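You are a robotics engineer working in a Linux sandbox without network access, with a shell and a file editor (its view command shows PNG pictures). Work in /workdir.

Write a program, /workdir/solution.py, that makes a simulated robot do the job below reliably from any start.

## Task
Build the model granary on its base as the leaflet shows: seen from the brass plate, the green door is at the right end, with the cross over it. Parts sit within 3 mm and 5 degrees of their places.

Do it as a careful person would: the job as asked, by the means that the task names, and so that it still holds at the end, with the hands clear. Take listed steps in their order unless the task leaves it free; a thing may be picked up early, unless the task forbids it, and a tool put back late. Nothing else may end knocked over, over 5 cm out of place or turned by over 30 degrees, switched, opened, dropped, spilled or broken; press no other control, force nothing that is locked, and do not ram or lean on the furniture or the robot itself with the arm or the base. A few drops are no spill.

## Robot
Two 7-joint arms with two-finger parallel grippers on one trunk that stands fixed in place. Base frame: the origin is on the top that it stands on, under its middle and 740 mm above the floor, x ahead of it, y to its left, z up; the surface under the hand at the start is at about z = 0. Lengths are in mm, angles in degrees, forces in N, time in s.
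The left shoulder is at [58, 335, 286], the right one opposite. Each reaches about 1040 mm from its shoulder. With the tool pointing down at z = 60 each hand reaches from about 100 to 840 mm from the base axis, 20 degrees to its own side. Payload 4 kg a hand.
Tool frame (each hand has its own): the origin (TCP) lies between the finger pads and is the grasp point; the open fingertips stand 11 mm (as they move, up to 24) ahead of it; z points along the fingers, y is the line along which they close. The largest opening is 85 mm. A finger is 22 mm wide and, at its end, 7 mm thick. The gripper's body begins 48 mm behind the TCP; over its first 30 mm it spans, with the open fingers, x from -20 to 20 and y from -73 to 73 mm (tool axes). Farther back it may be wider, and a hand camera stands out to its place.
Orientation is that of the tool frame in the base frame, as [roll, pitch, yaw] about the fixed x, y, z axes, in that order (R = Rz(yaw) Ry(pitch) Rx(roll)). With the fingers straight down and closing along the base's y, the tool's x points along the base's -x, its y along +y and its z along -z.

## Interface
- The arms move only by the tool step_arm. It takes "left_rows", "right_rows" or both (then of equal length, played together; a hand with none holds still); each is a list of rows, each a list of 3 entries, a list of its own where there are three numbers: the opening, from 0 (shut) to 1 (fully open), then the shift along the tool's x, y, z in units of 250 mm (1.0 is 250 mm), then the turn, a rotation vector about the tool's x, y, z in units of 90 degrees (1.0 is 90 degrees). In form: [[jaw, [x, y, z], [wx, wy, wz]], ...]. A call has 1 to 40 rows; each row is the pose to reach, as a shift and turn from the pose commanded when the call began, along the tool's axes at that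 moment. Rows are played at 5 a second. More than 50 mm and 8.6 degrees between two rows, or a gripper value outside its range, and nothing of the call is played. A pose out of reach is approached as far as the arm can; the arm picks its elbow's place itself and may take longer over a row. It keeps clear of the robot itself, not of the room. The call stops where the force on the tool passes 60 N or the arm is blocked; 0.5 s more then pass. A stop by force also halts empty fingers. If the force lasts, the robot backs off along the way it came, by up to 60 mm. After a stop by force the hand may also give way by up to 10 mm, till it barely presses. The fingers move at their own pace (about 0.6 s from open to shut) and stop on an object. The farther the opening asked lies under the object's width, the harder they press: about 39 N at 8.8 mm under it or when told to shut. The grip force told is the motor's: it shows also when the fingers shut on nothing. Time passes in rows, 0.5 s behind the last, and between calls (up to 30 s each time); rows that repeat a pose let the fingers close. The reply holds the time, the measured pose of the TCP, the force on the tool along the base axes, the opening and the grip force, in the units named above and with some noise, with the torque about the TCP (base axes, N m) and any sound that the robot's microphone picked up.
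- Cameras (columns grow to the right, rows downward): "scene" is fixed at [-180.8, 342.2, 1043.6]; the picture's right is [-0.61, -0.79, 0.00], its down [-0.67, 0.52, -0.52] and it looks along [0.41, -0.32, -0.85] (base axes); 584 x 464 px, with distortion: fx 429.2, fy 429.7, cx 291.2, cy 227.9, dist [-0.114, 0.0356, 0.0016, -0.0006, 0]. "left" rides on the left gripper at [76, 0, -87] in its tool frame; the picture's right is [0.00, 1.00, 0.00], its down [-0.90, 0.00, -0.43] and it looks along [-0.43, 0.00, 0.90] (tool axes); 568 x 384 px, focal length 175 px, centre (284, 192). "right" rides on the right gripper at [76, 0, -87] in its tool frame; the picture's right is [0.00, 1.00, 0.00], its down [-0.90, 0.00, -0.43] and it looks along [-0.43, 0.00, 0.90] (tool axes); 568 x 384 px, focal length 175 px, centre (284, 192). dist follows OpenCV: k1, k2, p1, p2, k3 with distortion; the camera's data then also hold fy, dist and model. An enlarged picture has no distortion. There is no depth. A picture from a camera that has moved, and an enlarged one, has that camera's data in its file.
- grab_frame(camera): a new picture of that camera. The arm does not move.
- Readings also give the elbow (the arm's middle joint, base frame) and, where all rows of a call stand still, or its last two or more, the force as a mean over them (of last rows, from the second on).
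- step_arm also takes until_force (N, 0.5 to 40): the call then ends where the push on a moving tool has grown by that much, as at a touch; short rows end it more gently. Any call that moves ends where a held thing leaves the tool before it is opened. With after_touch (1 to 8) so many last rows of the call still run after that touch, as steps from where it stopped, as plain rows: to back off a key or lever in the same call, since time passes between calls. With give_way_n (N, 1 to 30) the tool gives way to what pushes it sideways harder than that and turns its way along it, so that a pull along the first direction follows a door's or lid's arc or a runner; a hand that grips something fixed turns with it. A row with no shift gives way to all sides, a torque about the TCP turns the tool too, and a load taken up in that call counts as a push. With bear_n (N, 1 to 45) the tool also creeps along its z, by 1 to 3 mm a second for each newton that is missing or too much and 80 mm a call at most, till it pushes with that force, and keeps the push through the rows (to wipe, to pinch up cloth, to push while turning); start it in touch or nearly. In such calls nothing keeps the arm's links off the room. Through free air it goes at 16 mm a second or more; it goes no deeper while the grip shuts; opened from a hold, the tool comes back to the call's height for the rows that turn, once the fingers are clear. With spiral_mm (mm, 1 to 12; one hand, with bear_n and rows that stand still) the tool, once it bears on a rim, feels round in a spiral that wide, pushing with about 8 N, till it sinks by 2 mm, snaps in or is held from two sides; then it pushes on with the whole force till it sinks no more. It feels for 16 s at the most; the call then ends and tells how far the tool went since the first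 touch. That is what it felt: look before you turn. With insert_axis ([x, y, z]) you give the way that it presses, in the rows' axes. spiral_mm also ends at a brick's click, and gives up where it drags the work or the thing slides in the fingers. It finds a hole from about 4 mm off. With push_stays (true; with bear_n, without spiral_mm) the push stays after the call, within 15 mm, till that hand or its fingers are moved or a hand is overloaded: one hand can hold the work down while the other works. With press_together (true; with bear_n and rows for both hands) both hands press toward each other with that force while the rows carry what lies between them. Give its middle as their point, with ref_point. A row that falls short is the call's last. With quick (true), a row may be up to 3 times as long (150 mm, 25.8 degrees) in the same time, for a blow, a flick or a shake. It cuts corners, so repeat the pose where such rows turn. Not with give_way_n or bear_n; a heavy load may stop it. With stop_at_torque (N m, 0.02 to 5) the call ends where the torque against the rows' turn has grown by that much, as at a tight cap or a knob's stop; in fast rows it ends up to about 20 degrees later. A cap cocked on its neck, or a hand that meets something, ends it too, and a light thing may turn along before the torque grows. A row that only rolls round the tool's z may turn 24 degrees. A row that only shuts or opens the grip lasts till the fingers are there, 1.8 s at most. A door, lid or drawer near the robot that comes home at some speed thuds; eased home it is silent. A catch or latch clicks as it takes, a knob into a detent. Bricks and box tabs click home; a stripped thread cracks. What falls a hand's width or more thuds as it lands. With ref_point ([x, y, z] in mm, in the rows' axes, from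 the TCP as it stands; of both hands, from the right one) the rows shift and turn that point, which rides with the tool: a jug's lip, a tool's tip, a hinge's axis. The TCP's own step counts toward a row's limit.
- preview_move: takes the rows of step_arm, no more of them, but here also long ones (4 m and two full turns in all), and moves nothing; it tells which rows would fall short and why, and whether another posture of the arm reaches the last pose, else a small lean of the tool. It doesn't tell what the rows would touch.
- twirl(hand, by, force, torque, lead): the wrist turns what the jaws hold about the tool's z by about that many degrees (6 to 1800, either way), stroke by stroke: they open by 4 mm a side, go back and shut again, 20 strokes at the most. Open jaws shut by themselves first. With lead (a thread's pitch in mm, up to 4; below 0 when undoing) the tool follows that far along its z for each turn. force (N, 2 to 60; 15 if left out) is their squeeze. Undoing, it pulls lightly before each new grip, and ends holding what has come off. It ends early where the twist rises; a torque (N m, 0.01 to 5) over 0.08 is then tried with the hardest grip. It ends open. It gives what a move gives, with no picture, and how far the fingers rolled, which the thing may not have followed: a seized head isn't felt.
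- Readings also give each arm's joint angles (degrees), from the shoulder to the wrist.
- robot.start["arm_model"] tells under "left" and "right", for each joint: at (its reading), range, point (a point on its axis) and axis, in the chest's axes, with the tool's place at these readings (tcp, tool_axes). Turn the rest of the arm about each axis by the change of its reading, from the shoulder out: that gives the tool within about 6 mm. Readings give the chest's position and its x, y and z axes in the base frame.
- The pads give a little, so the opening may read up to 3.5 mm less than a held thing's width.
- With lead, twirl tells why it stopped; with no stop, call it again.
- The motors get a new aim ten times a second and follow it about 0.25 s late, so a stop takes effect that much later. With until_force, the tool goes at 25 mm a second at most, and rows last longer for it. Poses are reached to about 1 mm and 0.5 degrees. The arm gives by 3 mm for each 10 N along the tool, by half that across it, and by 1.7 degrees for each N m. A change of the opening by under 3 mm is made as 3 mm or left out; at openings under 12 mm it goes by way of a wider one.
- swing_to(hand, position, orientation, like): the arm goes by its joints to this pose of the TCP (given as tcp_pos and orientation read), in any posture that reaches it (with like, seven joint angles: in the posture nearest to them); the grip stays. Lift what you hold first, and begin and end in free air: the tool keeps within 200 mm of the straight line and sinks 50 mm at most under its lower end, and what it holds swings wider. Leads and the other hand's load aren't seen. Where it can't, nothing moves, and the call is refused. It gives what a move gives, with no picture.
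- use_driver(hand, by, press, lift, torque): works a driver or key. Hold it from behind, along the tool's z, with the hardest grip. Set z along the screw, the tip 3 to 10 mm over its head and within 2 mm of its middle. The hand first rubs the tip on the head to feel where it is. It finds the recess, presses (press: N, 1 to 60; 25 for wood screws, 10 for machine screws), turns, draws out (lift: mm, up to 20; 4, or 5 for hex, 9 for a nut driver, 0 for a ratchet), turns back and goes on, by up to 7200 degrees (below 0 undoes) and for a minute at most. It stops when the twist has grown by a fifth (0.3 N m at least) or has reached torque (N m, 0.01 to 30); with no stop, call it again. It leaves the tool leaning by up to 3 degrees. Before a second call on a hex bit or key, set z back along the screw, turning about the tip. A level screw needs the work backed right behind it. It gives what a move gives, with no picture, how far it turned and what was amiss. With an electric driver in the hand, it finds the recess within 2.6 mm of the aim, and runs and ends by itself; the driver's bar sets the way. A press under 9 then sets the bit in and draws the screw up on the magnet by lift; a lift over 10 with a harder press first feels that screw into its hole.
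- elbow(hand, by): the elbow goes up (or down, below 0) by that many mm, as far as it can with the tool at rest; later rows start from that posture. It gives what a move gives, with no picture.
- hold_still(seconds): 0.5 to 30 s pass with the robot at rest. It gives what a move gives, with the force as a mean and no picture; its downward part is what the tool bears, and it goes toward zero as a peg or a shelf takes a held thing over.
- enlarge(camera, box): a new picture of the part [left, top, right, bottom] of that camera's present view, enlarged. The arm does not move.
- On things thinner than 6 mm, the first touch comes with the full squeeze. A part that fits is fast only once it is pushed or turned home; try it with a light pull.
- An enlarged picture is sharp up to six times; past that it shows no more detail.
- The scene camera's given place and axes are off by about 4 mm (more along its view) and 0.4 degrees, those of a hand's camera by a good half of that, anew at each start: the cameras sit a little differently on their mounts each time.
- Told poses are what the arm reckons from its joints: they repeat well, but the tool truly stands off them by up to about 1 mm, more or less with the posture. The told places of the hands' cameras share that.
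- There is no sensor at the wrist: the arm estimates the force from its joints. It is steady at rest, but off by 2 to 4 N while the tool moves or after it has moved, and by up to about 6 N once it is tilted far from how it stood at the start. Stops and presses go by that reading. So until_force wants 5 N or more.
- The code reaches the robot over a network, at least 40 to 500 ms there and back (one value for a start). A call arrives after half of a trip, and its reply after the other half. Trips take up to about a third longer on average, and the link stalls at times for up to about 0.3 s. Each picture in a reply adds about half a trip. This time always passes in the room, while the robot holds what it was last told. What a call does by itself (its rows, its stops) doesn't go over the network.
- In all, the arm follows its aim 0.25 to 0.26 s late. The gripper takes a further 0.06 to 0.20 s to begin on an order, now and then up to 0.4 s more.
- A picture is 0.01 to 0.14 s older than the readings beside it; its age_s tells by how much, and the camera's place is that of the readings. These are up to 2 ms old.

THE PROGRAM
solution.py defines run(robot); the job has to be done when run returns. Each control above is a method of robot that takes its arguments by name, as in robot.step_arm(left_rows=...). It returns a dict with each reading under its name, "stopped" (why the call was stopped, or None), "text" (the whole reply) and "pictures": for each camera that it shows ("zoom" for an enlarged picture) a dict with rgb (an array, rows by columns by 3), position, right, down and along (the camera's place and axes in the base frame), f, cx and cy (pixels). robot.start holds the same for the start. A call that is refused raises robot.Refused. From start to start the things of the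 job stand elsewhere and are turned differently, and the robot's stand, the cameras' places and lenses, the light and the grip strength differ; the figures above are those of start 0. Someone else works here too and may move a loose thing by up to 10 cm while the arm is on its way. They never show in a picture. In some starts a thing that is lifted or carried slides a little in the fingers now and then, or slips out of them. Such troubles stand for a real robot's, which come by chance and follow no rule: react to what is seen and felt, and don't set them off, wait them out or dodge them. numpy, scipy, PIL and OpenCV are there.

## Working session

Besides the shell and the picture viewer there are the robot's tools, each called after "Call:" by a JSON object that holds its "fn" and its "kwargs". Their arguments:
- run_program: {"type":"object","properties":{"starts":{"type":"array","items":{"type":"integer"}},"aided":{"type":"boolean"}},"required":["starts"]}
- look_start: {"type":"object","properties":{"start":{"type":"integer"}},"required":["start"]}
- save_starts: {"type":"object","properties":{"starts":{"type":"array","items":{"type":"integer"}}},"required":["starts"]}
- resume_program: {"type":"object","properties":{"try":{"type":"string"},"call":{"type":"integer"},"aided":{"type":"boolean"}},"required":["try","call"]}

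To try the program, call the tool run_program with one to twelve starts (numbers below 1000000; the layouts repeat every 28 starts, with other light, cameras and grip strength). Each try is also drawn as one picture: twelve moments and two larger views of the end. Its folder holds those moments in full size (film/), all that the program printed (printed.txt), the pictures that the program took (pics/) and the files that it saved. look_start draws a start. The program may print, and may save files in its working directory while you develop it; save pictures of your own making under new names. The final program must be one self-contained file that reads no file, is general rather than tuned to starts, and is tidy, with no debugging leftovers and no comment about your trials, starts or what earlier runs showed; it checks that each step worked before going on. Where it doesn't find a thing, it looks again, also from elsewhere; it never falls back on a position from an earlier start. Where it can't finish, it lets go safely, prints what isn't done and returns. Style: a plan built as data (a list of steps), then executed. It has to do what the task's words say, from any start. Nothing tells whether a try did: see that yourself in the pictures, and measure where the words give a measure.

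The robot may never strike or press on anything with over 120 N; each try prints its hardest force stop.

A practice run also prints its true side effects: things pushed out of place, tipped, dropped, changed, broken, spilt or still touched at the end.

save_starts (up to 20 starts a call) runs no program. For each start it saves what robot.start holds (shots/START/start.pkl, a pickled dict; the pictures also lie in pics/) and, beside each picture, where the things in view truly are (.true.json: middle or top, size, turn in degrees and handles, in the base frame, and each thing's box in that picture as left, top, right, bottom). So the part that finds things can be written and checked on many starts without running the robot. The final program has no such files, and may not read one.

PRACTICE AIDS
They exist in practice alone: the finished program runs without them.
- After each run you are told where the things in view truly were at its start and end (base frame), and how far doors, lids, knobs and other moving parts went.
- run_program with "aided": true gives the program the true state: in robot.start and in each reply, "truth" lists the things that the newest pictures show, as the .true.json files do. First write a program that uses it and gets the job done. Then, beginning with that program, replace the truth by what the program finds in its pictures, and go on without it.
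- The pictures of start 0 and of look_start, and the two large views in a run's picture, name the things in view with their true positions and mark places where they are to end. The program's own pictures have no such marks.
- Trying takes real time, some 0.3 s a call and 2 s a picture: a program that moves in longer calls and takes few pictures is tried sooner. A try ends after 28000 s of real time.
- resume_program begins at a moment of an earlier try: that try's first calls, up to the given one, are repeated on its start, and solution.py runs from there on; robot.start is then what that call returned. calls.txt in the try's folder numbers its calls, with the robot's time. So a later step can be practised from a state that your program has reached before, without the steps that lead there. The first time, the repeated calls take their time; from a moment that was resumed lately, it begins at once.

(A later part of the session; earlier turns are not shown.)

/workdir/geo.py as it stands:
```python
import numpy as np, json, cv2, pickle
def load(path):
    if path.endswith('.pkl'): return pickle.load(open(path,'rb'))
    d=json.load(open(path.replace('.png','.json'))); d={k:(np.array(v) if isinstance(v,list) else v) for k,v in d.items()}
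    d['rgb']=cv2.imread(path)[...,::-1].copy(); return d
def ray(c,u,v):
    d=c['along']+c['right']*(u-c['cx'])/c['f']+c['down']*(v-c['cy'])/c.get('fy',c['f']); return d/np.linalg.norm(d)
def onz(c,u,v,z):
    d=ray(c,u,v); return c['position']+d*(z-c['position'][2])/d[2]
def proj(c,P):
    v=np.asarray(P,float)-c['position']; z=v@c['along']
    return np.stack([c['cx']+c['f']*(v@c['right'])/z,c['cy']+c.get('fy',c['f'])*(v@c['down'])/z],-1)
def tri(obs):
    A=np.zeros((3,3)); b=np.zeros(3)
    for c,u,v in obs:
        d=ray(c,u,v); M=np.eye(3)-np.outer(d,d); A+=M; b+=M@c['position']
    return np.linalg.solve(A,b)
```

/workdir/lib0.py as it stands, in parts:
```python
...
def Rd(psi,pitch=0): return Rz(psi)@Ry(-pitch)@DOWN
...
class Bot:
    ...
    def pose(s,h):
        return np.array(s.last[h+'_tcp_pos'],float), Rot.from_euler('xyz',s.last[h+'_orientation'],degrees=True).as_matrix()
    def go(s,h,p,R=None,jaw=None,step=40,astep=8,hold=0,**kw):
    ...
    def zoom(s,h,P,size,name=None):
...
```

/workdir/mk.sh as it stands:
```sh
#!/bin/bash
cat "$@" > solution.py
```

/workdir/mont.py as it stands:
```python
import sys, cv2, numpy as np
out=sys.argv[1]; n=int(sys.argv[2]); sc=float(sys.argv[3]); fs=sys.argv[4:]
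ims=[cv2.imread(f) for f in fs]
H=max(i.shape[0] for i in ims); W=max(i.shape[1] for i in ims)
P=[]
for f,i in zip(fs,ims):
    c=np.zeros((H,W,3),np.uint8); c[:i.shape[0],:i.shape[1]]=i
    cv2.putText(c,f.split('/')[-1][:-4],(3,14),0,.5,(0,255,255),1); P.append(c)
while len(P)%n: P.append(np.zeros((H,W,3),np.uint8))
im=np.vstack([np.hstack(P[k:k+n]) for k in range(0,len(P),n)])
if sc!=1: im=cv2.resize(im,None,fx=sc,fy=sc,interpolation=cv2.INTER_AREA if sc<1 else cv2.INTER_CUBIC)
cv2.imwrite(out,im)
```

```bash
cd /workdir; head -32 runs/007_start28/printed.txt | cut -c1-420
```

```text
{'stopped': None, 'every row is in reach': '', 'pictures': {}} 0.14
every row is in reach
{'stopped': None, 'right hand would fall short': 'row 2, 3 (row 2: joint 4 at its end (1 is at the shoulder); short by 76.0 mm and 9.0 degrees; another posture of the arm reaches the last pose)', 'pictures': {}} 0.21
right hand would fall short: row 2, 3 (row 2: joint 4 at its end (1 is at the shoulder); short by 76.0 mm and 9.0 degrees; another posture of the arm reaches the last pose)
{'stopped': None, 'right hand would fall short': 'row 1 (row 1: joint 6, 7 at its end (1 is at the shoulder); short by 10.0 mm and 7.0 degrees; another posture of the arm reaches the last pose)', 'pictures': {}} 0.27
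right hand would fall short: row 1 (row 1: joint 6, 7 at its end (1 is at the shoulder); short by 10.0 mm and 7.0 degrees; another posture of the arm reaches the last pose)
{'stopped': None, 'right hand would fall short': 'row 1 (row 1: the arm would meet the other arm; short by 131.0 mm and 0.0 degrees; no clear posture reaches the last pose from here; it does with the tool turned by [0.0, -30.0, 0.0] degrees about the base axes)', 'pictures': {}} 0.22
right hand would fall short: row 1 (row 1: the arm would meet the other arm; short by 131.0 mm and 0.0 degrees; no clear posture reaches the last pose from here; it does with the tool turned by [0.0, -30.0, 0.0] degrees about the base axes)
{'stopped': None, 'right hand would fall short': "row 1, 2 (row 1: the arm would meet the robot's body; short by 6.0 mm and 0.0 degrees; no clear posture reaches the last pose from here)", 'pictures': {}} 0.37
right hand would fall short: row 1, 2 (row 1: the arm would meet the robot's body; short by 6.0 mm and 0.0 degrees; no clear posture reaches the last pose from here)
right go [ 400. -330.  250.] -> [399.3, -330.4, 249.7] [179.9, 0.3, 179.9] F [-0.9, 0.8, -0.1] w 85.2 stop None t 1.8 [] 1.4
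   q [-58.7, 32.2, -86.8, 107.6, 33.8, 73.2, 141.6] elb [164.1, -523.1, 644.9]
right go [ 600. -330.  250.] -> [601.0, -328.5, 250.3] [-179.8, -0.5, -180.0] F [-0.1, 0.3, -0.6] w 85.2 stop None t 4.3 [] 2.3
   q [-28.5, 49.5, -67.1, 67.6, 44.4, 89.0, 150.0] elb [333.9, -488.8, 563.1]
right go [ 400. -600.  250.] -> [399.6, -601.1, 248.9] [179.9, 0.1, 140.2] F [-0.3, 1.0, -0.1] w 85.2 stop None t 6.8 [] 2.0
   q [-80.6, 37.8, -71.3, 91.3, 36.4, 77.5, 145.0] elb [92.0, -580.9, 622.1]
right go [ 100. -700.  250.] -> [101.0, -699.4, 248.6] [-179.8, 0.1, 89.8] F [-0.9, 0.5, 1.2] w 85.2 stop None t 9.8 [] 2.1
   q [-133.0, 27.6, -71.0, 102.4, 27.9, 70.3, 143.9] elb [-75.9, -462.1, 661.9]
right go [ 400. -600.  250.] -> [398.9, -600.1, 251.5] [179.8, 0.0, 139.9] F [-1.2, 2.7, 1.2] w 85.2 stop None t 12.7 [] 2.8
   q [-80.8, 37.8, -71.9, 91.1, 36.4, 78.1, 144.5] elb [91.1, -582.2, 621.9]
right go [ 400. -330.  250.] -> [398.4, -329.8, 250.5] [179.9, 0.0, -179.8] F [0.3, 2.4, 0.5] w 85.2 stop None t 14.9 [] 1.6
   q [-58.3, 30.5, -84.8, 107.4, 31.9, 72.4, 143.9] elb [160.1, -513.0, 652.0]
right go [ 400. -330.  250.] -> [400.4, -330.1, 249.6] [180.0, 0.2, 89.7] F [-0.1, 1.0, 0.7] w 85.2 stop None t 17.8 [] 2.0
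   q [-46.9, 15.9, -57.8, 107.5, 15.0, 64.7, 73.2] elb [129.0, -416.1, 692.1]
right go [ 400. -330.  250.] -> [400.3, -329.7, 250.1] [-179.9, 0.0, 1.2] F [-0.9, 0.6, 0.9] w 85.2 stop None t 20.8 [] 3.3
   q [-32.1, 11.2, -37.4, 107.7, 7.4, 63.5, -6.9] elb [122.9, -376.9, 698.9]
right go [ 400. -330.  250.] -> [400.5, -330.0, 250.6] [179.6, -0.1, 89.9] F [-0.4, 1.9, 0.4] w 85.2 stop None t 23.8 [] 2.0
   q [-47.6, 15.5, -58.2, 107.7, 14.6, 64.4, 74.0] elb [125.9, -415.2, 693.1]
right go [ 400. -330.  250.] -> [400.0, -330.0, 250.1] [180.0, -0.2, -179.6] F [0.0, 0.9, 1.2] w 85.2 stop None t 26.8 [] 2.7
   q [-57.8, 30.0, -83.6, 107.2, 31.4, 72.1, 144.9] elb [160.1, -509.2, 652.9]
right go [ 300. -100.  250.] -> [299.9, -100.1, 248.9] [-179.7, -0.4, -150.2] F [-0.6, 1.7, 0.7] w 85.2 stop None t 28.8 [] 1.5
   q [-14.7, 27.2, -81.6, 108.2, 28.7, 70.5, 133.3] elb [238.1, -388.0, 663.2]
```

```bash
cd /workdir
python3 - <<'E'
import pickle, numpy as np, cv2, json
from geo import *
def projd(c,P):
    v=P-c['position']; z=v@c['along']; x=(v@c['right'])/z; y=(v@c['down'])/z
    k1,k2,p1,p2,k3=c['dist']; r2=x*x+y*y; g=1+k1*r2+k2*r2**2
    xd=x*g+2*p1*x*y+p2*(r2+2*x*x); yd=y*g+p1*(r2+2*y*y)+2*p2*x*y
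    u=c['cx']+c['f']*xd; u[(z<0)|(r2>1.2)]=-1
    return u,c['cy']+c['fy']*yd
S=7.5
xs=np.arange(1400,-400,-S); ys=np.arange(1000,-900,-S)
P=np.stack(list(np.meshgrid(xs,ys,indexing='ij'))+[np.zeros((len(xs),len(ys)))],-1)
ims=[]
for s in range(28):
    c=pickle.load(open(f'shots/{s}/start.pkl','rb'))['pictures']['scene']
    u,v=projd(c,P)
    im=cv2.remap(c['rgb'],u.astype('f4'),v.astype('f4'),cv2.INTER_LINEAR)
    for y in (330,-330):
        ctr=(int((1000-y)/S),int((1400-60)/S))
        cv2.circle(im,ctr,4,(255,0,0),-1); cv2.circle(im,ctr,int(730/S),(255,255,0),1)
    cv2.putText(im,str(s),(5,20),0,.7,(0,255,255),2); ims.append(im)
cv2.imwrite('v/a.png',np.vstack([np.hstack(ims[i:i+7]) for i in range(0,28,7)])[...,::-1])
E
```

```text
(no output)
```

View /workdir/v/a.png

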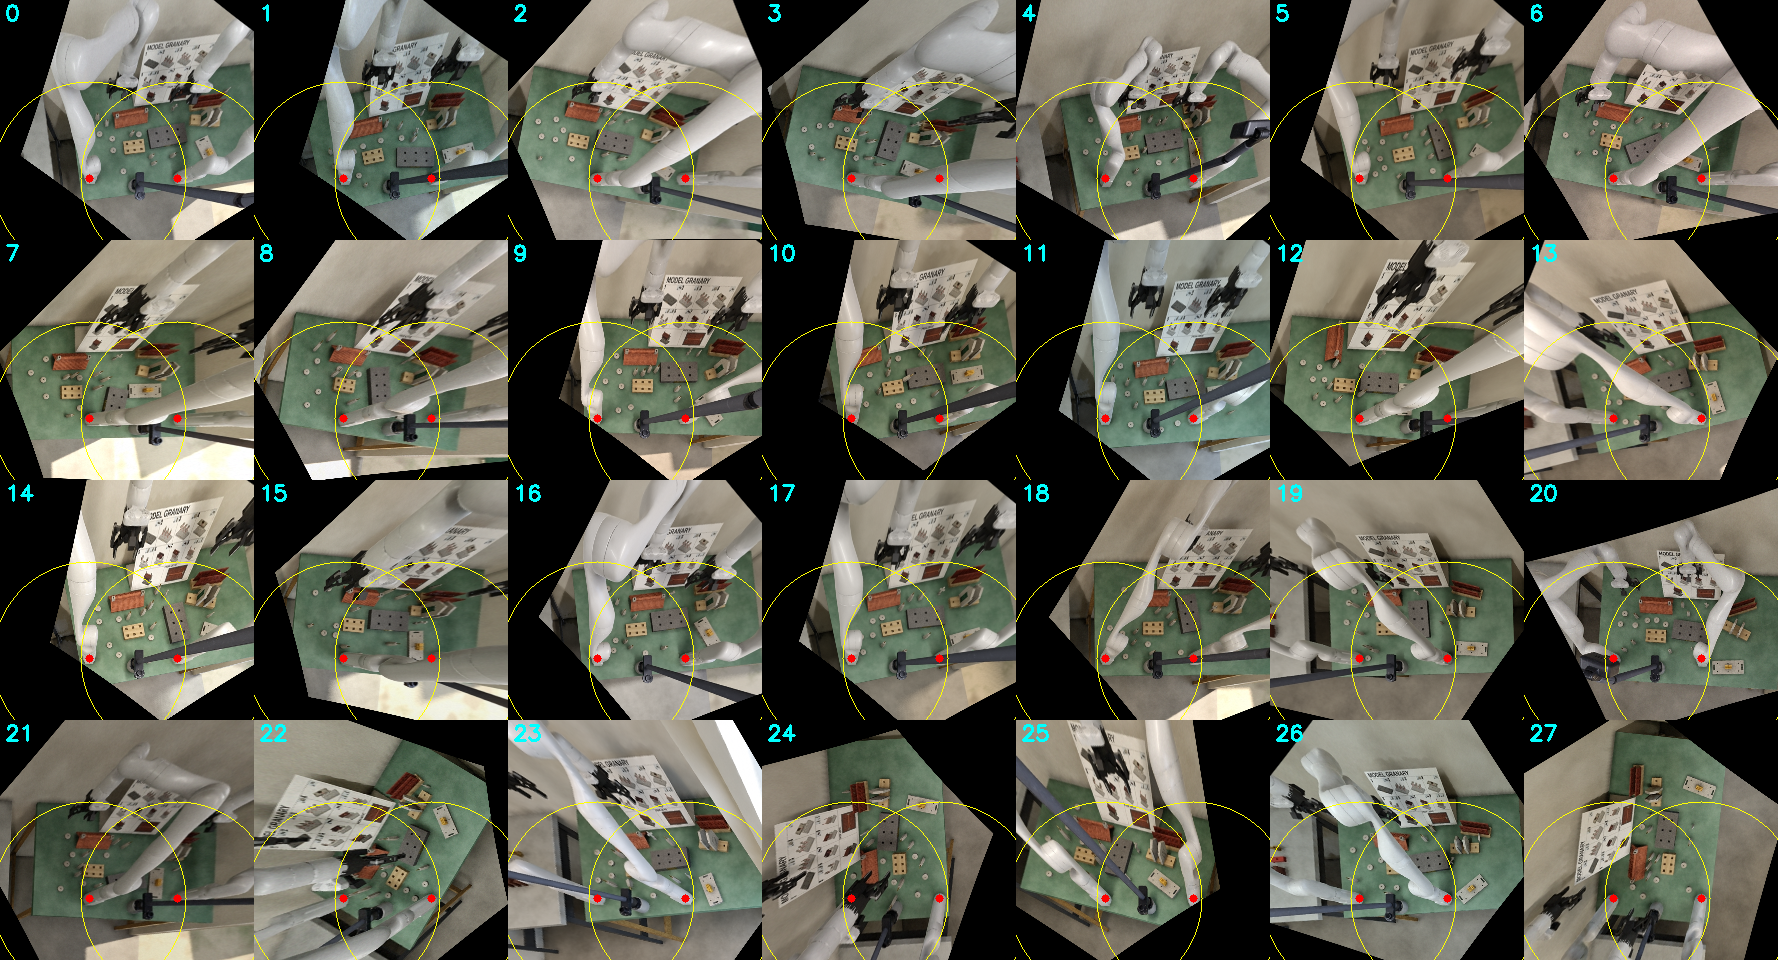

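```bash
cd /workdir; python3 - <<'E'
import pickle, numpy as np
from scipy.spatial.transform import Rotation as Rot
np.set_printoptions(precision=3,suppress=True,linewidth=150)
for s in range(0,28,4):
    d=pickle.load(open(f'shots/{s}/start.pkl','rb'))
    for h in('left','right'):
        R=Rot.from_euler('xyz',d[h+'_orientation'],degrees=True).as_matrix(); c=d['pictures'][h]
        print(s,h,R.T@(c['position']-d[h+'_tcp_pos']),R.T@c['along'],R.T@c['right'],d[h+'_tcp_pos'],d[h+'_orientation'],d[h+'_joint angles'])
d=pickle.load(open('shots/0/start.pkl','rb'))
for h in('left','right'):
    m=d['arm_model'][h]; P=np.array(m['point']);A=np.array(m['axis']);t=np.array(m['tcp']);X=np.array(m['tool_axes'])
    for i in range(6,-1,-1):
        R=Rot.from_rotvec(-A[i]*m['at'][i],degrees=True).as_matrix()
        P[i+1:]=(P[i+1:]-P[i])@R.T+P[i]; A[i+1:]=A[i+1:]@R.T; t=R@(t-P[i])+P[i]; X=X@R.T
    print(h,np.hstack([P,A]),t,X)
E
cat > e4.py <<'E'
def run(robot):
    b=Bot(robot)
    def to(h,p,R,**kw):
        b.cmd[h]=b.pose(h); r=b.go(h,p,R,**kw); P,Q=b.pose(h)
        print('    err',(P-p).round(2),Rot.from_matrix(Q@R.T).as_rotvec(degrees=True).round(2)); return r
    h='right'
    for p,psi in [([330,-229,120],-80),([400,-300,100],-170),([300,-150,130],-110)]:
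        p=np.array(p,float)
        to(h,p,Rd(psi)); to(h,p,Rd(psi)); to(h,p,Rd(psi),hold=1); to(h,p,Rd(psi),hold=1)
        to(h,p-[0,0,15],Rd(psi),step=3); to(h,p-[0,0,15],Rd(psi)); to(h,p-[0,0,25],Rd(psi),step=2,until_force=8);to(h,p-[0,0,35],Rd(psi),step=2,until_force=8)
        to(h,p-[.5,0,35],Rd(psi));to(h,p-[.5,.5,35],Rd(psi));to(h,p-[.5,.5,35],Rd(psi+.5))
    to(h,np.array([300,-640,200]),Rd(-110))
    for j in (1,.7,.45,.2,0):
        b.go(h,b.cmd[h][0],jaw=j,hold=4)
        robot.enlarge(camera=h,box=[164,170,404,332])
    b.go(h,b.cmd[h][0],jaw=1,hold=4)
    robot.enlarge(camera=h,box=[160,200,255,264]); robot.enlarge(camera=h,box=[313,200,408,264])
    to(h,np.array([380,-250,300]),Rd(-90))
    to(h,np.array([380,-130,250]),Rd(-180))
    to('left',np.array([380,190,330]),Rd(-90))
    to('left',np.array([380,150,300]),Rd(-90,75))
    robot.grab_frame(camera='left'); b.zoom('left',[380,-130,340],400,'g1')
    to(h,np.array([380,-130,250]),Rd(-90)); b.zoom('left',[380,-130,340],400,'g2')
    b.go(h,b.cmd[h][0],jaw=.3,hold=4); b.zoom('left',[380,-130,340],400,'g3')
    b.zoom('left',[0,0,60],300,'mast')
E
./mk.sh lib0.py e4.py
```

```text
0 left [ 74.9  -0.6 -86.8] [-0.432  0.     0.902] [0.001 1.    0.   ] [422.3, 182.4, 293.7] [-180.0, 0.0, 180.0] [-18.6, 20.7, -55.9, 93.5, 17.6, 75.2, 139.8]
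0 right [ 75.5   0.3 -87.4] [-0.432  0.001  0.902] [ 0.001  1.    -0.001] [430.0, -162.9, 257.0] [-180.0, 0.0, -180.0] [-6.7, 21.3, -42.4, 96.0, 15.2, 68.6, 140.7]
4 left [ 75.448  -0.3   -86.932] [-0.429 -0.002  0.903] [0.    1.    0.002] [379.1, 260.8, 314.9] [180.0, 0.1, 180.0] [118.9, -24.7, 81.8, 103.6, 24.8, 81.0, 137.9]
4 right [ 75.2   0.2 -87.6] [-0.43  -0.001  0.903] [0.001 1.    0.002] [371.3, -60.3, 304.1] [180.0, 0.0, -180.0] [29.7, 15.6, -14.5, 89.4, 4.0, 75.5, 135.3]
8 left [ 74.953  -0.318 -86.87 ] [-0.43  -0.001  0.903] [-0.001  1.     0.001] [398.9, 483.9, 307.8] [179.9, -0.1, -179.9] [12.1, 10.9, 44.5, 97.0, -7.8, 75.3, -146.2]
8 right [ 75.799   0.601 -87.098] [-0.431 -0.001  0.902] [-0.001  1.     0.001] [375.0, 29.1, 325.7] [179.8, 0.0, -179.7] [52.3, 22.9, 6.0, 74.0, -2.4, 83.0, 133.7]
12 left [ 75.048  -0.18  -86.932] [-0.429  0.001  0.903] [ 0.001  1.    -0.001] [393.9, 500.1, 322.1] [179.9, 0.1, 179.9] [4.4, 10.0, 38.1, 94.5, -6.3, 77.6, -145.3]
12 right [ 75.2   0.4 -87.5] [-0.43   0.     0.903] [-0.     1.    -0.001] [374.3, 38.1, 306.9] [180.0, 0.0, 180.0] [49.9, 24.4, 0.8, 75.2, -0.3, 80.4, 130.9]
16 left [ 74.9  -0.5 -87.1] [-0.431 -0.     0.902] [-0.001  1.    -0.   ] [433.9, 152.6, 342.7] [180.0, 0.0, -180.0] [-4.0, 18.4, -41.1, 82.5, 12.1, 83.5, 143.0]
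16 right [ 75.3   0.6 -87.2] [-0.431  0.     0.902] [-0.001  1.    -0.001] [421.1, -184.6, 266.5] [-180.0, 0.0, -180.0] [-14.3, 19.8, -48.5, 97.5, 15.7, 69.7, 142.0]
20 left [ 75.201  -0.469 -87.1  ] [-0.429 -0.     0.903] [0. 1. 0.] [446.4, 111.2, 264.2] [180.0, 0.0, -179.9] [8.3, 23.8, -30.8, 88.2, 12.6, 71.5, 138.9]
20 right [ 75.148   0.4   -87.231] [-0.43   0.001  0.903] [ 0.     1.    -0.001] [523.0, -254.7, 267.0] [180.0, 0.1, 180.0] [-28.1, 40.0, -69.1, 82.4, 37.3, 82.7, 139.1]
24 left [ 75.301  -0.469 -87.   ] [-0.431  0.     0.902] [ 0.  1. -0.] [521.0, 349.1, 260.9] [180.0, 0.0, -179.9] [31.3, 28.9, 53.2, 87.5, -23.5, 75.4, -155.6]
24 right [ 75.249   0.468 -87.231] [-0.43   0.001  0.903] [ 0.001  1.    -0.   ] [535.9, -92.6, 276.6] [180.0, 0.1, 179.9] [12.0, 34.7, -27.3, 67.8, 15.3, 80.9, 142.5]
left [[  60.     330.    -128.3      0.       0.      -1.   ]
 [  60.015  335.376   -0.      -0.       1.       0.   ]
 [  59.992  341.72   210.358    0.       0.       1.   ]
 [  59.956  335.381  420.764    0.       1.      -0.   ]
 [  59.96   329.006  629.273   -0.       0.       1.   ]
 [  59.951  328.832  735.203   -0.       1.      -0.   ]
 [  59.973  328.687  902.603   -0.       0.       1.   ]] [  59.97   328.707 1044.703] [[-1. -0. -0.]
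 [ 0. -1.  0.]
 [-0.  0.  1.]]
right [[  60.    -330.    -128.3      0.       0.       1.   ]
 [  60.022 -335.334   -0.       0.       1.       0.   ]
 [  59.978 -341.781  210.353    0.      -0.      -1.   ]
 [  60.019 -335.375  420.769    0.       1.       0.   ]
 [  59.983 -328.991  629.182    0.      -0.      -1.   ]
 [  60.02  -328.881  735.083    0.       1.       0.   ]
 [  59.977 -328.642  902.483   -0.       0.      -1.   ]] [  59.966 -328.573 1044.583] [[-1.  0.  0.]
 [-0. -1. -0.]
 [ 0. -0.  1.]]
```

Call:
{"fn": "run_program", "kwargs": {"starts": [0], "aided": true}}

```text
start 0: the program ran to its end; ended at 75 s after 58 calls; force stops 0; side effects: none; picture: runs/008_start0/film.png
truly, at the start (base frame, mm): granary base middle [363.0, -229.0, 11.0], turned -79.0 degrees; granary pillar middle [488.0, 283.0, 39.0], turned 127.0 degrees; pillar capstone middle [379.0, -24.0, 6.0], turned -75.0 degrees; granary pillar middle [445.0, 216.0, 39.0], turned 11.0 degrees; pillar capstone middle [106.0, 88.0, 6.0], turned -123.0 degrees; granary pillar middle [159.0, -126.0, 39.0], turned 101.0 degrees; pillar capstone middle [261.0, 164.0, 6.0], turned -109.0 degrees; granary pillar middle [209.0, -108.0, 39.0], turned 5.0 degrees; pillar capstone middle [381.0, 266.0, 6.0], turned 114.0 degrees; granary pillar middle [370.0, 34.0, 39.0], turned 52.0 degrees; pillar capstone middle [346.0, 172.0, 6.0], turned 77.0 degrees; granary pillar middle [215.0, -262.0, 39.0], turned 179.0 degrees; pillar capstone middle [193.0, 309.0, 6.0], turned 24.0 degrees; granary floor middle [243.0, -530.0, 19.0], turned 25.0 degrees; door gable middle [478.0, -477.0, 59.0], turned 86.0 degrees; plain gable middle [474.0, -532.0, 59.0], turned -94.0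 degrees
truly, at the end (base frame, mm): granary base middle [363.0, -229.0, 11.0], turned -79.0 degrees; granary pillar middle [488.0, 283.0, 39.0], turned 127.0 degrees; pillar capstone middle [379.0, -24.0, 6.0], turned -75.0 degrees; granary pillar middle [445.0, 216.0, 39.0], turned 11.0 degrees; pillar capstone middle [106.0, 88.0, 6.0], turned -123.0 degrees; granary pillar middle [159.0, -126.0, 39.0], turned 101.0 degrees; pillar capstone middle [261.0, 164.0, 6.0], turned -109.0 degrees; granary pillar middle [209.0, -108.0, 39.0], turned 5.0 degrees; pillar capstone middle [381.0, 266.0, 6.0], turned 114.0 degrees; granary pillar middle [370.0, 34.0, 39.0], turned 52.0 degrees; pillar capstone middle [346.0, 172.0, 6.0], turned 77.0 degrees; granary pillar middle [215.0, -262.0, 39.0], turned 179.0 degrees; granary floor middle [243.0, -530.0, 19.0], turned 25.0 degrees; door gable middle [478.0, -477.0, 59.0], turned 86.0 degrees; plain gable middle [474.0, -532.0, 59.0], turned -94.0 degrees; roof cross middle [557.0, -268.0, 30.0], turned 13.0 degrees
9.9, -0.3, 69.9] F [0.3, -0.1, 0.3] w 85.1 stop None t 38.1 [] 2.0
    err [ 0.1 -0.2 -0.1] [ 0.32 -0.01 -0.1 ]
right go [ 299.5 -150.    95. ] -> [300.3, -150.2, 95.3] [-179.9, -0.3, 69.9] F [0.3, 0.0, 0.4] w 85.1 stop None t 38.9 [] 1.1
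    err [ 0.8 -0.2  0.3] [ 0.32 -0.01 -0.1 ]
right go [ 299.5 -150.5   95. ] -> [298.8, -150.4, 95.4] [179.8, 0.3, 70.4] F [-0.1, 0.2, 0.3] w 85.1 stop None t 39.6 [] 1.0
    err [-0.7  0.1  0.4] [-0.35 -0.09  0.4 ]
right go [ 299.5 -150.5   95. ] -> [299.5, -150.9, 94.2] [-179.8, 0.1, 70.4] F [-0.6, 0.3, 0.6] w 85.1 stop None t 40.4 [] 0.7
    err [ 0.  -0.4 -0.8] [-0.03  0.22 -0.1 ]
right go [ 300. -640.  200.] -> [300.6, -639.2, 200.2] [179.8, -0.1, 70.0] F [-0.4, -0.2, 0.3] w 85.1 stop None t 44.3 [] 4.6
    err [0.6 0.8 0.2] [ 0.03 -0.22 -0.  ]
right go [ 300. -640.  200.] -> [300.2, -640.2, 200.1] [179.8, -0.2, 70.0] F [-0.4, -0.1, 0.4] w 85.1 stop None t 46.6 [] 2.6
right go [ 300. -640.  200.] -> [300.2, -640.1, 200.0] [179.8, -0.2, 70.0] F [-0.4, -0.1, 0.4] w 59.2 stop None t 48.8 [] 2.3
right go [ 300. -640.  200.] -> [300.2, -640.1, 200.0] [179.8, -0.2, 70.0] F [-0.5, -0.1, 0.3] w 38.1 stop None t 50.9 [] 2.2
right go [ 300. -640.  200.] -> [300.2, -640.1, 199.9] [179.8, -0.2, 70.0] F [-0.5, -0.1, 0.3] w 17.3 stop None t 52.9 [] 2.1
right go [ 300. -640.  200.] -> [300.2, -640.1, 199.9] [179.8, -0.2, 70.0] F [-0.4, 0.0, 0.3] w 0.0 stop None t 54.8 [] 1.8
right go [ 300. -640.  200.] -> [300.2, -640.1, 199.8] [179.8, -0.2, 70.0] F [-0.4, -0.1, 0.4] w 85.1 stop None t 57.0 [] 2.6
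right go [ 380. -250.  300.] -> [379.7, -249.6, 299.2] [-179.8, 0.3, 90.1] F [-1.2, 0.3, -0.5] w 85.1 stop None t 60.1 [] 3.6
    err [-0.3  0.4 -0.8] [-0.3  0.2  0.1]
right go [ 380. -130.  250.] -> [380.3, -129.7, 251.1] [-179.9, -0.1, 0.0] F [-0.9, 0.0, 0.9] w 85.1 stop None t 63.1 [] 3.2
    err [0.3 0.3 1.1] [ 0.1 -0.1  0. ]
left go [380. 190. 330.] -> [378.5, 189.2, 329.3] [179.6, 0.2, 90.1] F [1.6, -0.5, -1.3] w 85.1 stop None t 66.3 [] 3.2
    err [-1.5 -0.8 -0.7] [-0.2 -0.4  0.1]
left go [380. 150. 300.] -> [379.9, 151.5, 302.2] [-178.0, 71.4, 92.0] F [0.4, 1.3, -0.1] w 85.1 stop None t 68.8 [] 2.3
    err [-0.1  1.5  2.2] [3.59 0.64 0.08]
right go [ 380. -130.  250.] -> [380.3, -130.6, 249.7] [179.8, -0.1, 89.6] F [-1.4, -0.1, 0.6] w 85.1 stop None t 72.0 [] 3.2
    err [ 0.3 -0.6 -0.3] [ 0.1 -0.2 -0.4]
right go [ 380. -130.  250.] -> [380.4, -130.6, 249.6] [179.8, -0.1, 89.5] F [-1.3, -0.1, 0.5] w 25.3 stop None t 74.5 [] 3.1
```

```bash
cd /workdir; grep err runs/008_start0/printed.txt | head -33 | paste - - - - - - - - - - - | tr -s ' ' | sed 's/err/\n/g' | paste - - - - ; cd runs/008_start0; ls pics | grep png | tr '\n' ' '; python3 /workdir/mont.py /workdir/v/a.png 3 1 $(ls pics/*zoom.png | sed -n '1p;3p;5p;6p;7p') g1.png g2.png g3.png mast.png
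```

```text
 	 [-0.8 -0.1 -0.2] [-0.13 0.18 -0. ]	 	 [ 0.6 -0.5 -0.1] [ 0.33 -0.14 -0. ]	 	 [ 0.1 0.3 -0.3] [-0.13 0.18 0.1 ]	 
 [0.2 0.5 0.7] [-0.03 -0.41 0.1 ]	 	 [-0.7 -0.6 0.2] [0.28 0.15 0. ]	 	 [-0.3 0.4 0.3] [-0.43 0.13 -0. ]	 	 [ 0.7 0. -0.6] [-0.06 -0.21 0. ]	 
 [ 0.4 -0.1 -0.2] [0.28 0.15 0. ]	 	 [-1. -0.4 0.4] [-0.06 -0.21 0. ]	 	 [ 0.5 -0.1 -0.1] [0.18 0.13 0. ]	 	 [0.9 0.3 0. ] [-0.21 0.06 -0.1 ]
 	 [-0.4 0. -0.3] [-0.12 0.08 -0.1 ]	 	 [-0.9 -0.1 -0.6] [ 0.23 -0.16 0. ]	 	 [0.9 0.3 0.5] [-0.21 0.06 0. ]	 
 [-0.4 -0.7 0.3] [ 0.23 -0.16 0. ]	 	 [-0.4 0.7 -0.3] [-0.23 0.16 0. ]	 	 [ 0.4 0.2 -0.2] [-0.21 0.06 0. ]	 	 [ 0. -0.3 0.1] [ 0.23 -0.16 0. ]	 
 [ 0.5 -0.3 0.3] [ 0.23 -0.16 0. ]	 	 [0. 0.6 0.4] [-0.21 0.06 0. ]	 	 [ 0. -0.5 0.1] [-0.21 0.06 0. ]	 	 [-0.6 0.3 -0.2] [ 0.47 0.19 -0. ]
 	 [-0.7 0. -1.2] [-0.13 -0.06 0. ]	 	 [0.6 0.3 0.1] [-0.13 -0.06 -0.1 ]	 	 [0.6 0.2 0. ] [-0.13 -0.06 -0.1 ]	 
 [-0.5 -0.3 0.2] [0.23 0.34 0.4 ]	 	 [-0.1 0.1 0. ] [-0.13 -0.06 -0.1 ]	 	 [0. 0.2 0.3] [-0.13 -0.06 -0.1 ]	 	 [-0.1 0. -0.5] [-0.13 -0.06 -0.1 ]	 
 [ 0.1 -0.2 -0.1] [ 0.32 -0.01 -0.1 ]	 	 [ 0.8 -0.2 0.3] [ 0.32 -0.01 -0.1 ]	 	 [-0.7 0.1 0.4] [-0.35 -0.09 0.4 ]	 	 [ 0. -0.4 -0.8] [-0.03 0.22 -0.1 ]
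000_left.png 000_right.png 000_scene.png 044_zoom.png 046_zoom.png 049_zoom.png 051_zoom.png 053_zoom.png 056_zoom.png 057_zoom.png 064_left.png 065_zoom.png 067_zoom.png 070_zoom.png 071_zoom.png 
```

View /workdir/v/a.png

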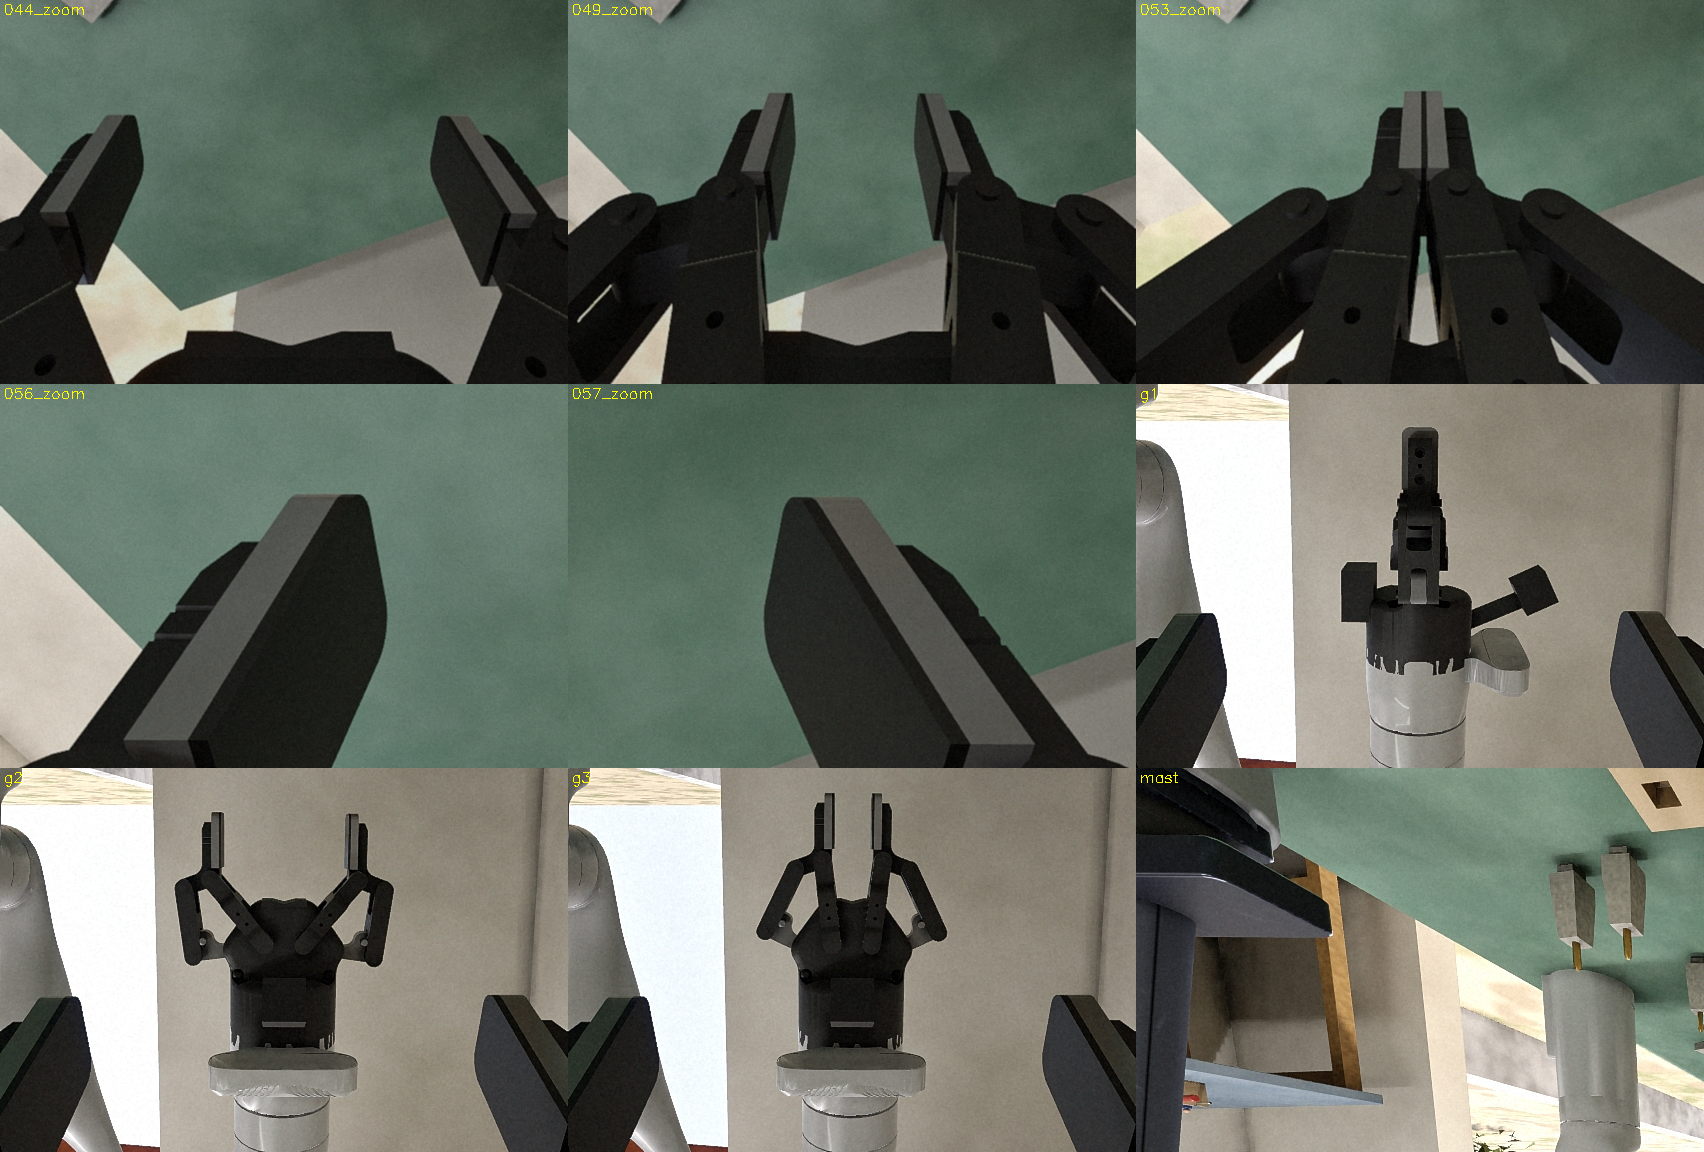

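```bash
cd /workdir; cat > e5.py <<'E'
def run(robot):
    b=Bot(robot); h='right'
    b.go(h,[350,-260,150],Rd(-120))
    p0,R0=b.pose(h)
    def st(d,w,n=1,**kw):
        r=robot.step_arm(right_rows=[[1.0,[x/250*(k+1)/n for x in d],[x/90*(k+1)/n for x in w]] for k in range(n)],**kw); b.last=r
        p,R=b.pose(h); print(d,w,kw,(R0.T@(p-p0)).round(1),Rot.from_matrix(R0.T@R).as_rotvec(degrees=True).round(2),r['time'])
    for k in range(10): st([.2,0,0],[0,0,0])
    for k in range(5): st([-.4,0,0],[0,0,0])
    for k in range(5): st([0,.4,0],[0,0,0])
    st([0,-2,0],[0,0,0])
    for k in range(5): st([0,0,0],[.1,0,0])
    for k in range(5): st([0,0,0],[0,0,.1])
    for k in range(3): st([0,0,0],[0,0,0])
    for k in range(4): st([0,0,5],[0,0,0],3)
    for k in range(4): st([0,0,-5],[0,0,0],3,until_force=8)
E
./mk.sh lib0.py e5.py
```

```text
(no output)
```

Call:
{"fn": "run_program", "kwargs": {"starts": [0], "aided": true}}

```text
start 0: the program ran to its end; ended at 39 s after 43 calls; force stops 0; side effects: none; picture: runs/009_start0/film.png
truly, at the start (base frame, mm): granary base middle [363.0, -229.0, 11.0], turned -79.0 degrees; granary pillar middle [488.0, 283.0, 39.0], turned 127.0 degrees; pillar capstone middle [379.0, -24.0, 6.0], turned -75.0 degrees; granary pillar middle [445.0, 216.0, 39.0], turned 11.0 degrees; pillar capstone middle [106.0, 88.0, 6.0], turned -123.0 degrees; granary pillar middle [159.0, -126.0, 39.0], turned 101.0 degrees; pillar capstone middle [261.0, 164.0, 6.0], turned -109.0 degrees; granary pillar middle [209.0, -108.0, 39.0], turned 5.0 degrees; pillar capstone middle [381.0, 266.0, 6.0], turned 114.0 degrees; granary pillar middle [370.0, 34.0, 39.0], turned 52.0 degrees; pillar capstone middle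 [346.0, 172.0, 6.0], turned 77.0 degrees; granary pillar middle [215.0, -262.0, 39.0], turned 179.0 degrees; pillar capstone middle [193.0, 309.0, 6.0], turned 24.0 degrees; granary floor middle [243.0, -530.0, 19.0], turned 25.0 degrees; door gable middle [478.0, -477.0, 59.0], turned 86.0 degrees; plain gable middle [474.0, -532.0, 59.0], turned -94.0 degrees
truly, at the end (base frame, mm): granary base middle [363.0, -229.0, 11.0], turned -79.0 degrees; granary pillar middle [488.0, 283.0, 39.0], turned 127.0 degrees; pillar capstone middle [379.0, -24.0, 6.0], turned -75.0 degrees; granary pillar middle [445.0, 216.0, 39.0], turned 11.0 degrees; pillar capstone middle [106.0, 88.0, 6.0], turned -123.0 degrees; granary pillar middle [159.0, -126.0, 39.0], turned 101.0 degrees; pillar capstone middle [261.0, 164.0, 6.0], turned -109.0 degrees; granary pillar middle [209.0, -108.0, 39.0], turned 5.0 degrees; pillar capstone middle [381.0, 266.0, 6.0], turned 114.0 degrees; granary pillar middle [370.0, 34.0, 39.0], turned 52.0 degrees; pillar capstone middle [346.0, 172.0, 6.0], turned 77.0 degrees; granary pillar middle [215.0, -262.0, 39.0], turned 179.0 degrees; pillar capstone middle [193.0, 309.0, 6.0], turned 24.0 degrees; granary floor middle [243.0, -530.0, 19.0], turned 25.0 degrees; door gable middle [478.0, -477.0, 59.0], turned 86.0 degrees; plain gable middle [474.0, -532.0, 59.0], turned -94.0 degrees
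 -0.1 -0.2] 6.0
[0.2, 0, 0] [0, 0, 0] {} [ 0.1  0.1 -0.2] [ 0.  -0.1 -0.2] 6.8
[0.2, 0, 0] [0, 0, 0] {} [ 1.   0.2 -0.1] [ 0.  -0.1 -0.2] 7.5
[0.2, 0, 0] [0, 0, 0] {} [1.  0.3 0. ] [ 0.  -0.1 -0.2] 8.3
[0.2, 0, 0] [0, 0, 0] {} [ 1.   0.3 -0.1] [ 0.  -0.1 -0.2] 9.1
[0.2, 0, 0] [0, 0, 0] {} [ 1.   0.3 -0.1] [ 0.  -0.1 -0.2] 9.8
[0.2, 0, 0] [0, 0, 0] {} [ 1.   0.3 -0.1] [ 0.  -0.1 -0.2] 10.6
[0.2, 0, 0] [0, 0, 0] {} [ 2.   0.1 -0.2] [ 0.  -0.1 -0.2] 11.3
[-0.4, 0, 0] [0, 0, 0] {} [1.  0.3 0. ] [ 0.  -0.1 -0.1] 12.1
[-0.4, 0, 0] [0, 0, 0] {} [ 1.1  0.3 -0.1] [ 0.  -0.1 -0.2] 12.8
[-0.4, 0, 0] [0, 0, 0] {} [ 1.1  0.3 -0.1] [ 0.  -0.1 -0.2] 13.6
[-0.4, 0, 0] [0, 0, 0] {} [ 0.1  0.1 -0.1] [ 0.  -0.1 -0.1] 14.3
[-0.4, 0, 0] [0, 0, 0] {} [ 0.1  0.1 -0.1] [ 0.  -0.1 -0.2] 15.1
[0, 0.4, 0] [0, 0, 0] {} [ 0.1  0.1 -0. ] [ 0.  -0.1 -0.2] 15.9
[0, 0.4, 0] [0, 0, 0] {} [-0.1  1.  -0. ] [ 0.  -0.1 -0.2] 16.6
[0, 0.4, 0] [0, 0, 0] {} [-0.   0.9 -0. ] [ 0.  -0.1 -0.2] 17.4
[0, 0.4, 0] [0, 0, 0] {} [-0.   0.9 -0. ] [ 0.  -0.1 -0.2] 18.1
[0, 0.4, 0] [0, 0, 0] {} [-0.4  2.2  0.2] [ 0.  -0.1 -0.1] 18.9
[0, -2, 0] [0, 0, 0] {} [ 0.2 -0.1  0. ] [ 0.  -0.1 -0.2] 19.6
[0, 0, 0] [0.1, 0, 0] {} [ 0.  -0.  -0.1] [ 0.  -0.1 -0.2] 20.4
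[0, 0, 0] [0.1, 0, 0] {} [0. 0. 0.] [ 0.  -0.1 -0.2] 21.2
[0, 0, 0] [0.1, 0, 0] {} [0. 0. 0.] [ 0.  -0.1 -0.2] 21.9
[0, 0, 0] [0.1, 0, 0] {} [-0.2  0.  -0. ] [ 0.5 -0.  -0.2] 22.7
[0, 0, 0] [0.1, 0, 0] {} [-0.4 -0.  -0. ] [ 0.5 -0.  -0.2] 23.4
[0, 0, 0] [0, 0, 0.1] {} [-0.3  0.1 -0. ] [ 0.5 -0.  -0.2] 24.2
[0, 0, 0] [0, 0, 0.1] {} [-0.3  0.1 -0. ] [ 0.5 -0.  -0.2] 24.9
[0, 0, 0] [0, 0, 0.1] {} [-0.3  0.1 -0. ] [0.5 0.  0.4] 25.7
[0, 0, 0] [0, 0, 0.1] {} [-0.3  0.1 -0. ] [0.5 0.  0.3] 26.5
[0, 0, 0] [0, 0, 0.1] {} [-0.4 -0.  -0. ] [0.5 0.  0.3] 27.2
[0, 0, 0] [0, 0, 0] {} [-0.3  0.1 -0. ] [0.5 0.  0.3] 28.0
[0, 0, 0] [0, 0, 0] {} [-0.3  0.1 -0. ] [0.5 0.  0.3] 28.7
[0, 0, 0] [0, 0, 0] {} [-0.4 -0.  -0. ] [0.5 0.  0.3] 29.5
[0, 0, 5] [0, 0, 0] {} [-0.3  0.2  5.7] [0.5 0.  0.4] 30.6
[0, 0, 5] [0, 0, 0] {} [-0.  -0.2  9.8] [0.5 0.  0.3] 31.8
[0, 0, 5] [0, 0, 0] {} [-0.7 -0.3 15.5] [ 0.5 -0.1  0.3] 33.0
[0, 0, 5] [0, 0, 0] {} [-0.4 -0.1 19.8] [0.5 0.  0.3] 34.1
[0, 0, -5] [0, 0, 0] {'until_force': 8} [-0.5 -0.3 15.2] [0.4 0.  0.4] 35.3
[0, 0, -5] [0, 0, 0] {'until_force': 8} [ 0.1 -0.  10.2] [0.4 0.  0.4] 36.4
[0, 0, -5] [0, 0, 0] {'until_force': 8} [-0.7  0.4  5.1] [0.4 0.  0.4] 37.6
[0, 0, -5] [0, 0, 0] {'until_force': 8} [-0.7  0.3  0.4] [0.4 0.  0.3] 38.7
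```

```bash
cd /workdir
python3 - <<'E'
from geo import *
import numpy as np
np.set_printoptions(precision=1,suppress=True)
def show(name,pts,plane):
    c=load(f'runs/008_start0/{name}.pkl'); print(name)
    for k,(u,v) in pts.items():
        d=ray(c,u,v); y=-130-plane.get(k,0)*-1; P=c['position']+d*(y-c['position'][1])/d[1]
        print('  ',k,'lateral',round(P[0]-380.3,1),'toolz',round(250-P[2],1))
show('g1',dict(tipL=(267,44),tipR=(303,44),padend=(267,108),knL=(258,135),knR=(311,135),boxa=(205,180),boxb=(205,236),boxc=(240,180),cama=(373,194),camb=(404,181),camc=(422,217),camd=(391,232),bodyL=(231,270),bodyR=(335,270),visa=(393,275),visb=(393,308),visc=(360,245),wrL=(235,370),wrR=(331,370)),{})
show('g2',dict(tipin=(223,44),tipout=(211,44),fing=(202,56),fing2=(201,100),out1=(175,117),out2=(186,195),palm=(280,130),bodyL=(231,220),bodyR=(336,220),sh=(223,185),tipinR=(346,46),visL=(208,312),visR=(358,312),camL=(262,257),camR=(306,257)),dict(visL=50,visR=50,camL=85,camR=85))
show('g3',dict(tipin=(266,25),tipout=(256,25),fing=(247,37),fing2=(246,82),out1=(220,97),out2=(188,165),kn=(250,90),tipinR=(304,25)),{})
E
```

```text
g1
   tipL lateral -13.2 toolz 12.9
   tipR lateral 11.4 toolz 13.1
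   padend lateral -12.9 toolz -30.8
   knL lateral -19.1 toolz -49.6
   knR lateral 17.7 toolz -49.2
   boxa lateral -56.1 toolz -81.7
   boxb lateral -56.4 toolz -122.0
   boxc lateral -31.6 toolz -81.4
   cama lateral 62.0 toolz -90.6
   camb lateral 83.5 toolz -81.1
   camc lateral 97.1 toolz -106.8
   camd lateral 75.6 toolz -117.9
   bodyL lateral -38.0 toolz -146.9
   bodyR lateral 36.4 toolz -146.2
   visa lateral 78.0 toolz -149.5
   visb lateral 78.8 toolz -174.2
   visc lateral 53.8 toolz -127.6
   wrL lateral -35.3 toolz -222.5
   wrR lateral 35.0 toolz -221.9
g2
   tipin lateral -43.0 toolz 12.2
   tipout lateral -51.2 toolz 12.1
   fing lateral -57.4 toolz 4.0
   fing2 lateral -58.3 toolz -26.0
   out1 lateral -76.4 toolz -37.9
   out2 lateral -69.4 toolz -92.8
   palm lateral -3.7 toolz -46.3
   bodyL lateral -37.8 toolz -110.6
   bodyR lateral 36.5 toolz -109.9
   sh lateral -43.4 toolz -85.4
   tipinR lateral 40.9 toolz 11.7
   visL lateral -47.6 toolz -156.9
   visR lateral 46.7 toolz -156.0
   camL lateral -12.5 toolz -109.4
   camR lateral 12.0 toolz -109.1
g3
   tipin lateral -13.8 toolz 25.2
   tipout lateral -20.6 toolz 25.2
   fing lateral -26.7 toolz 17.1
   fing2 lateral -27.3 toolz -13.4
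   out1 lateral -45.2 toolz -23.8
   out2 lateral -67.8 toolz -71.5
   kn lateral -24.6 toolz -18.8
   tipinR lateral 12.0 toolz 25.5
```

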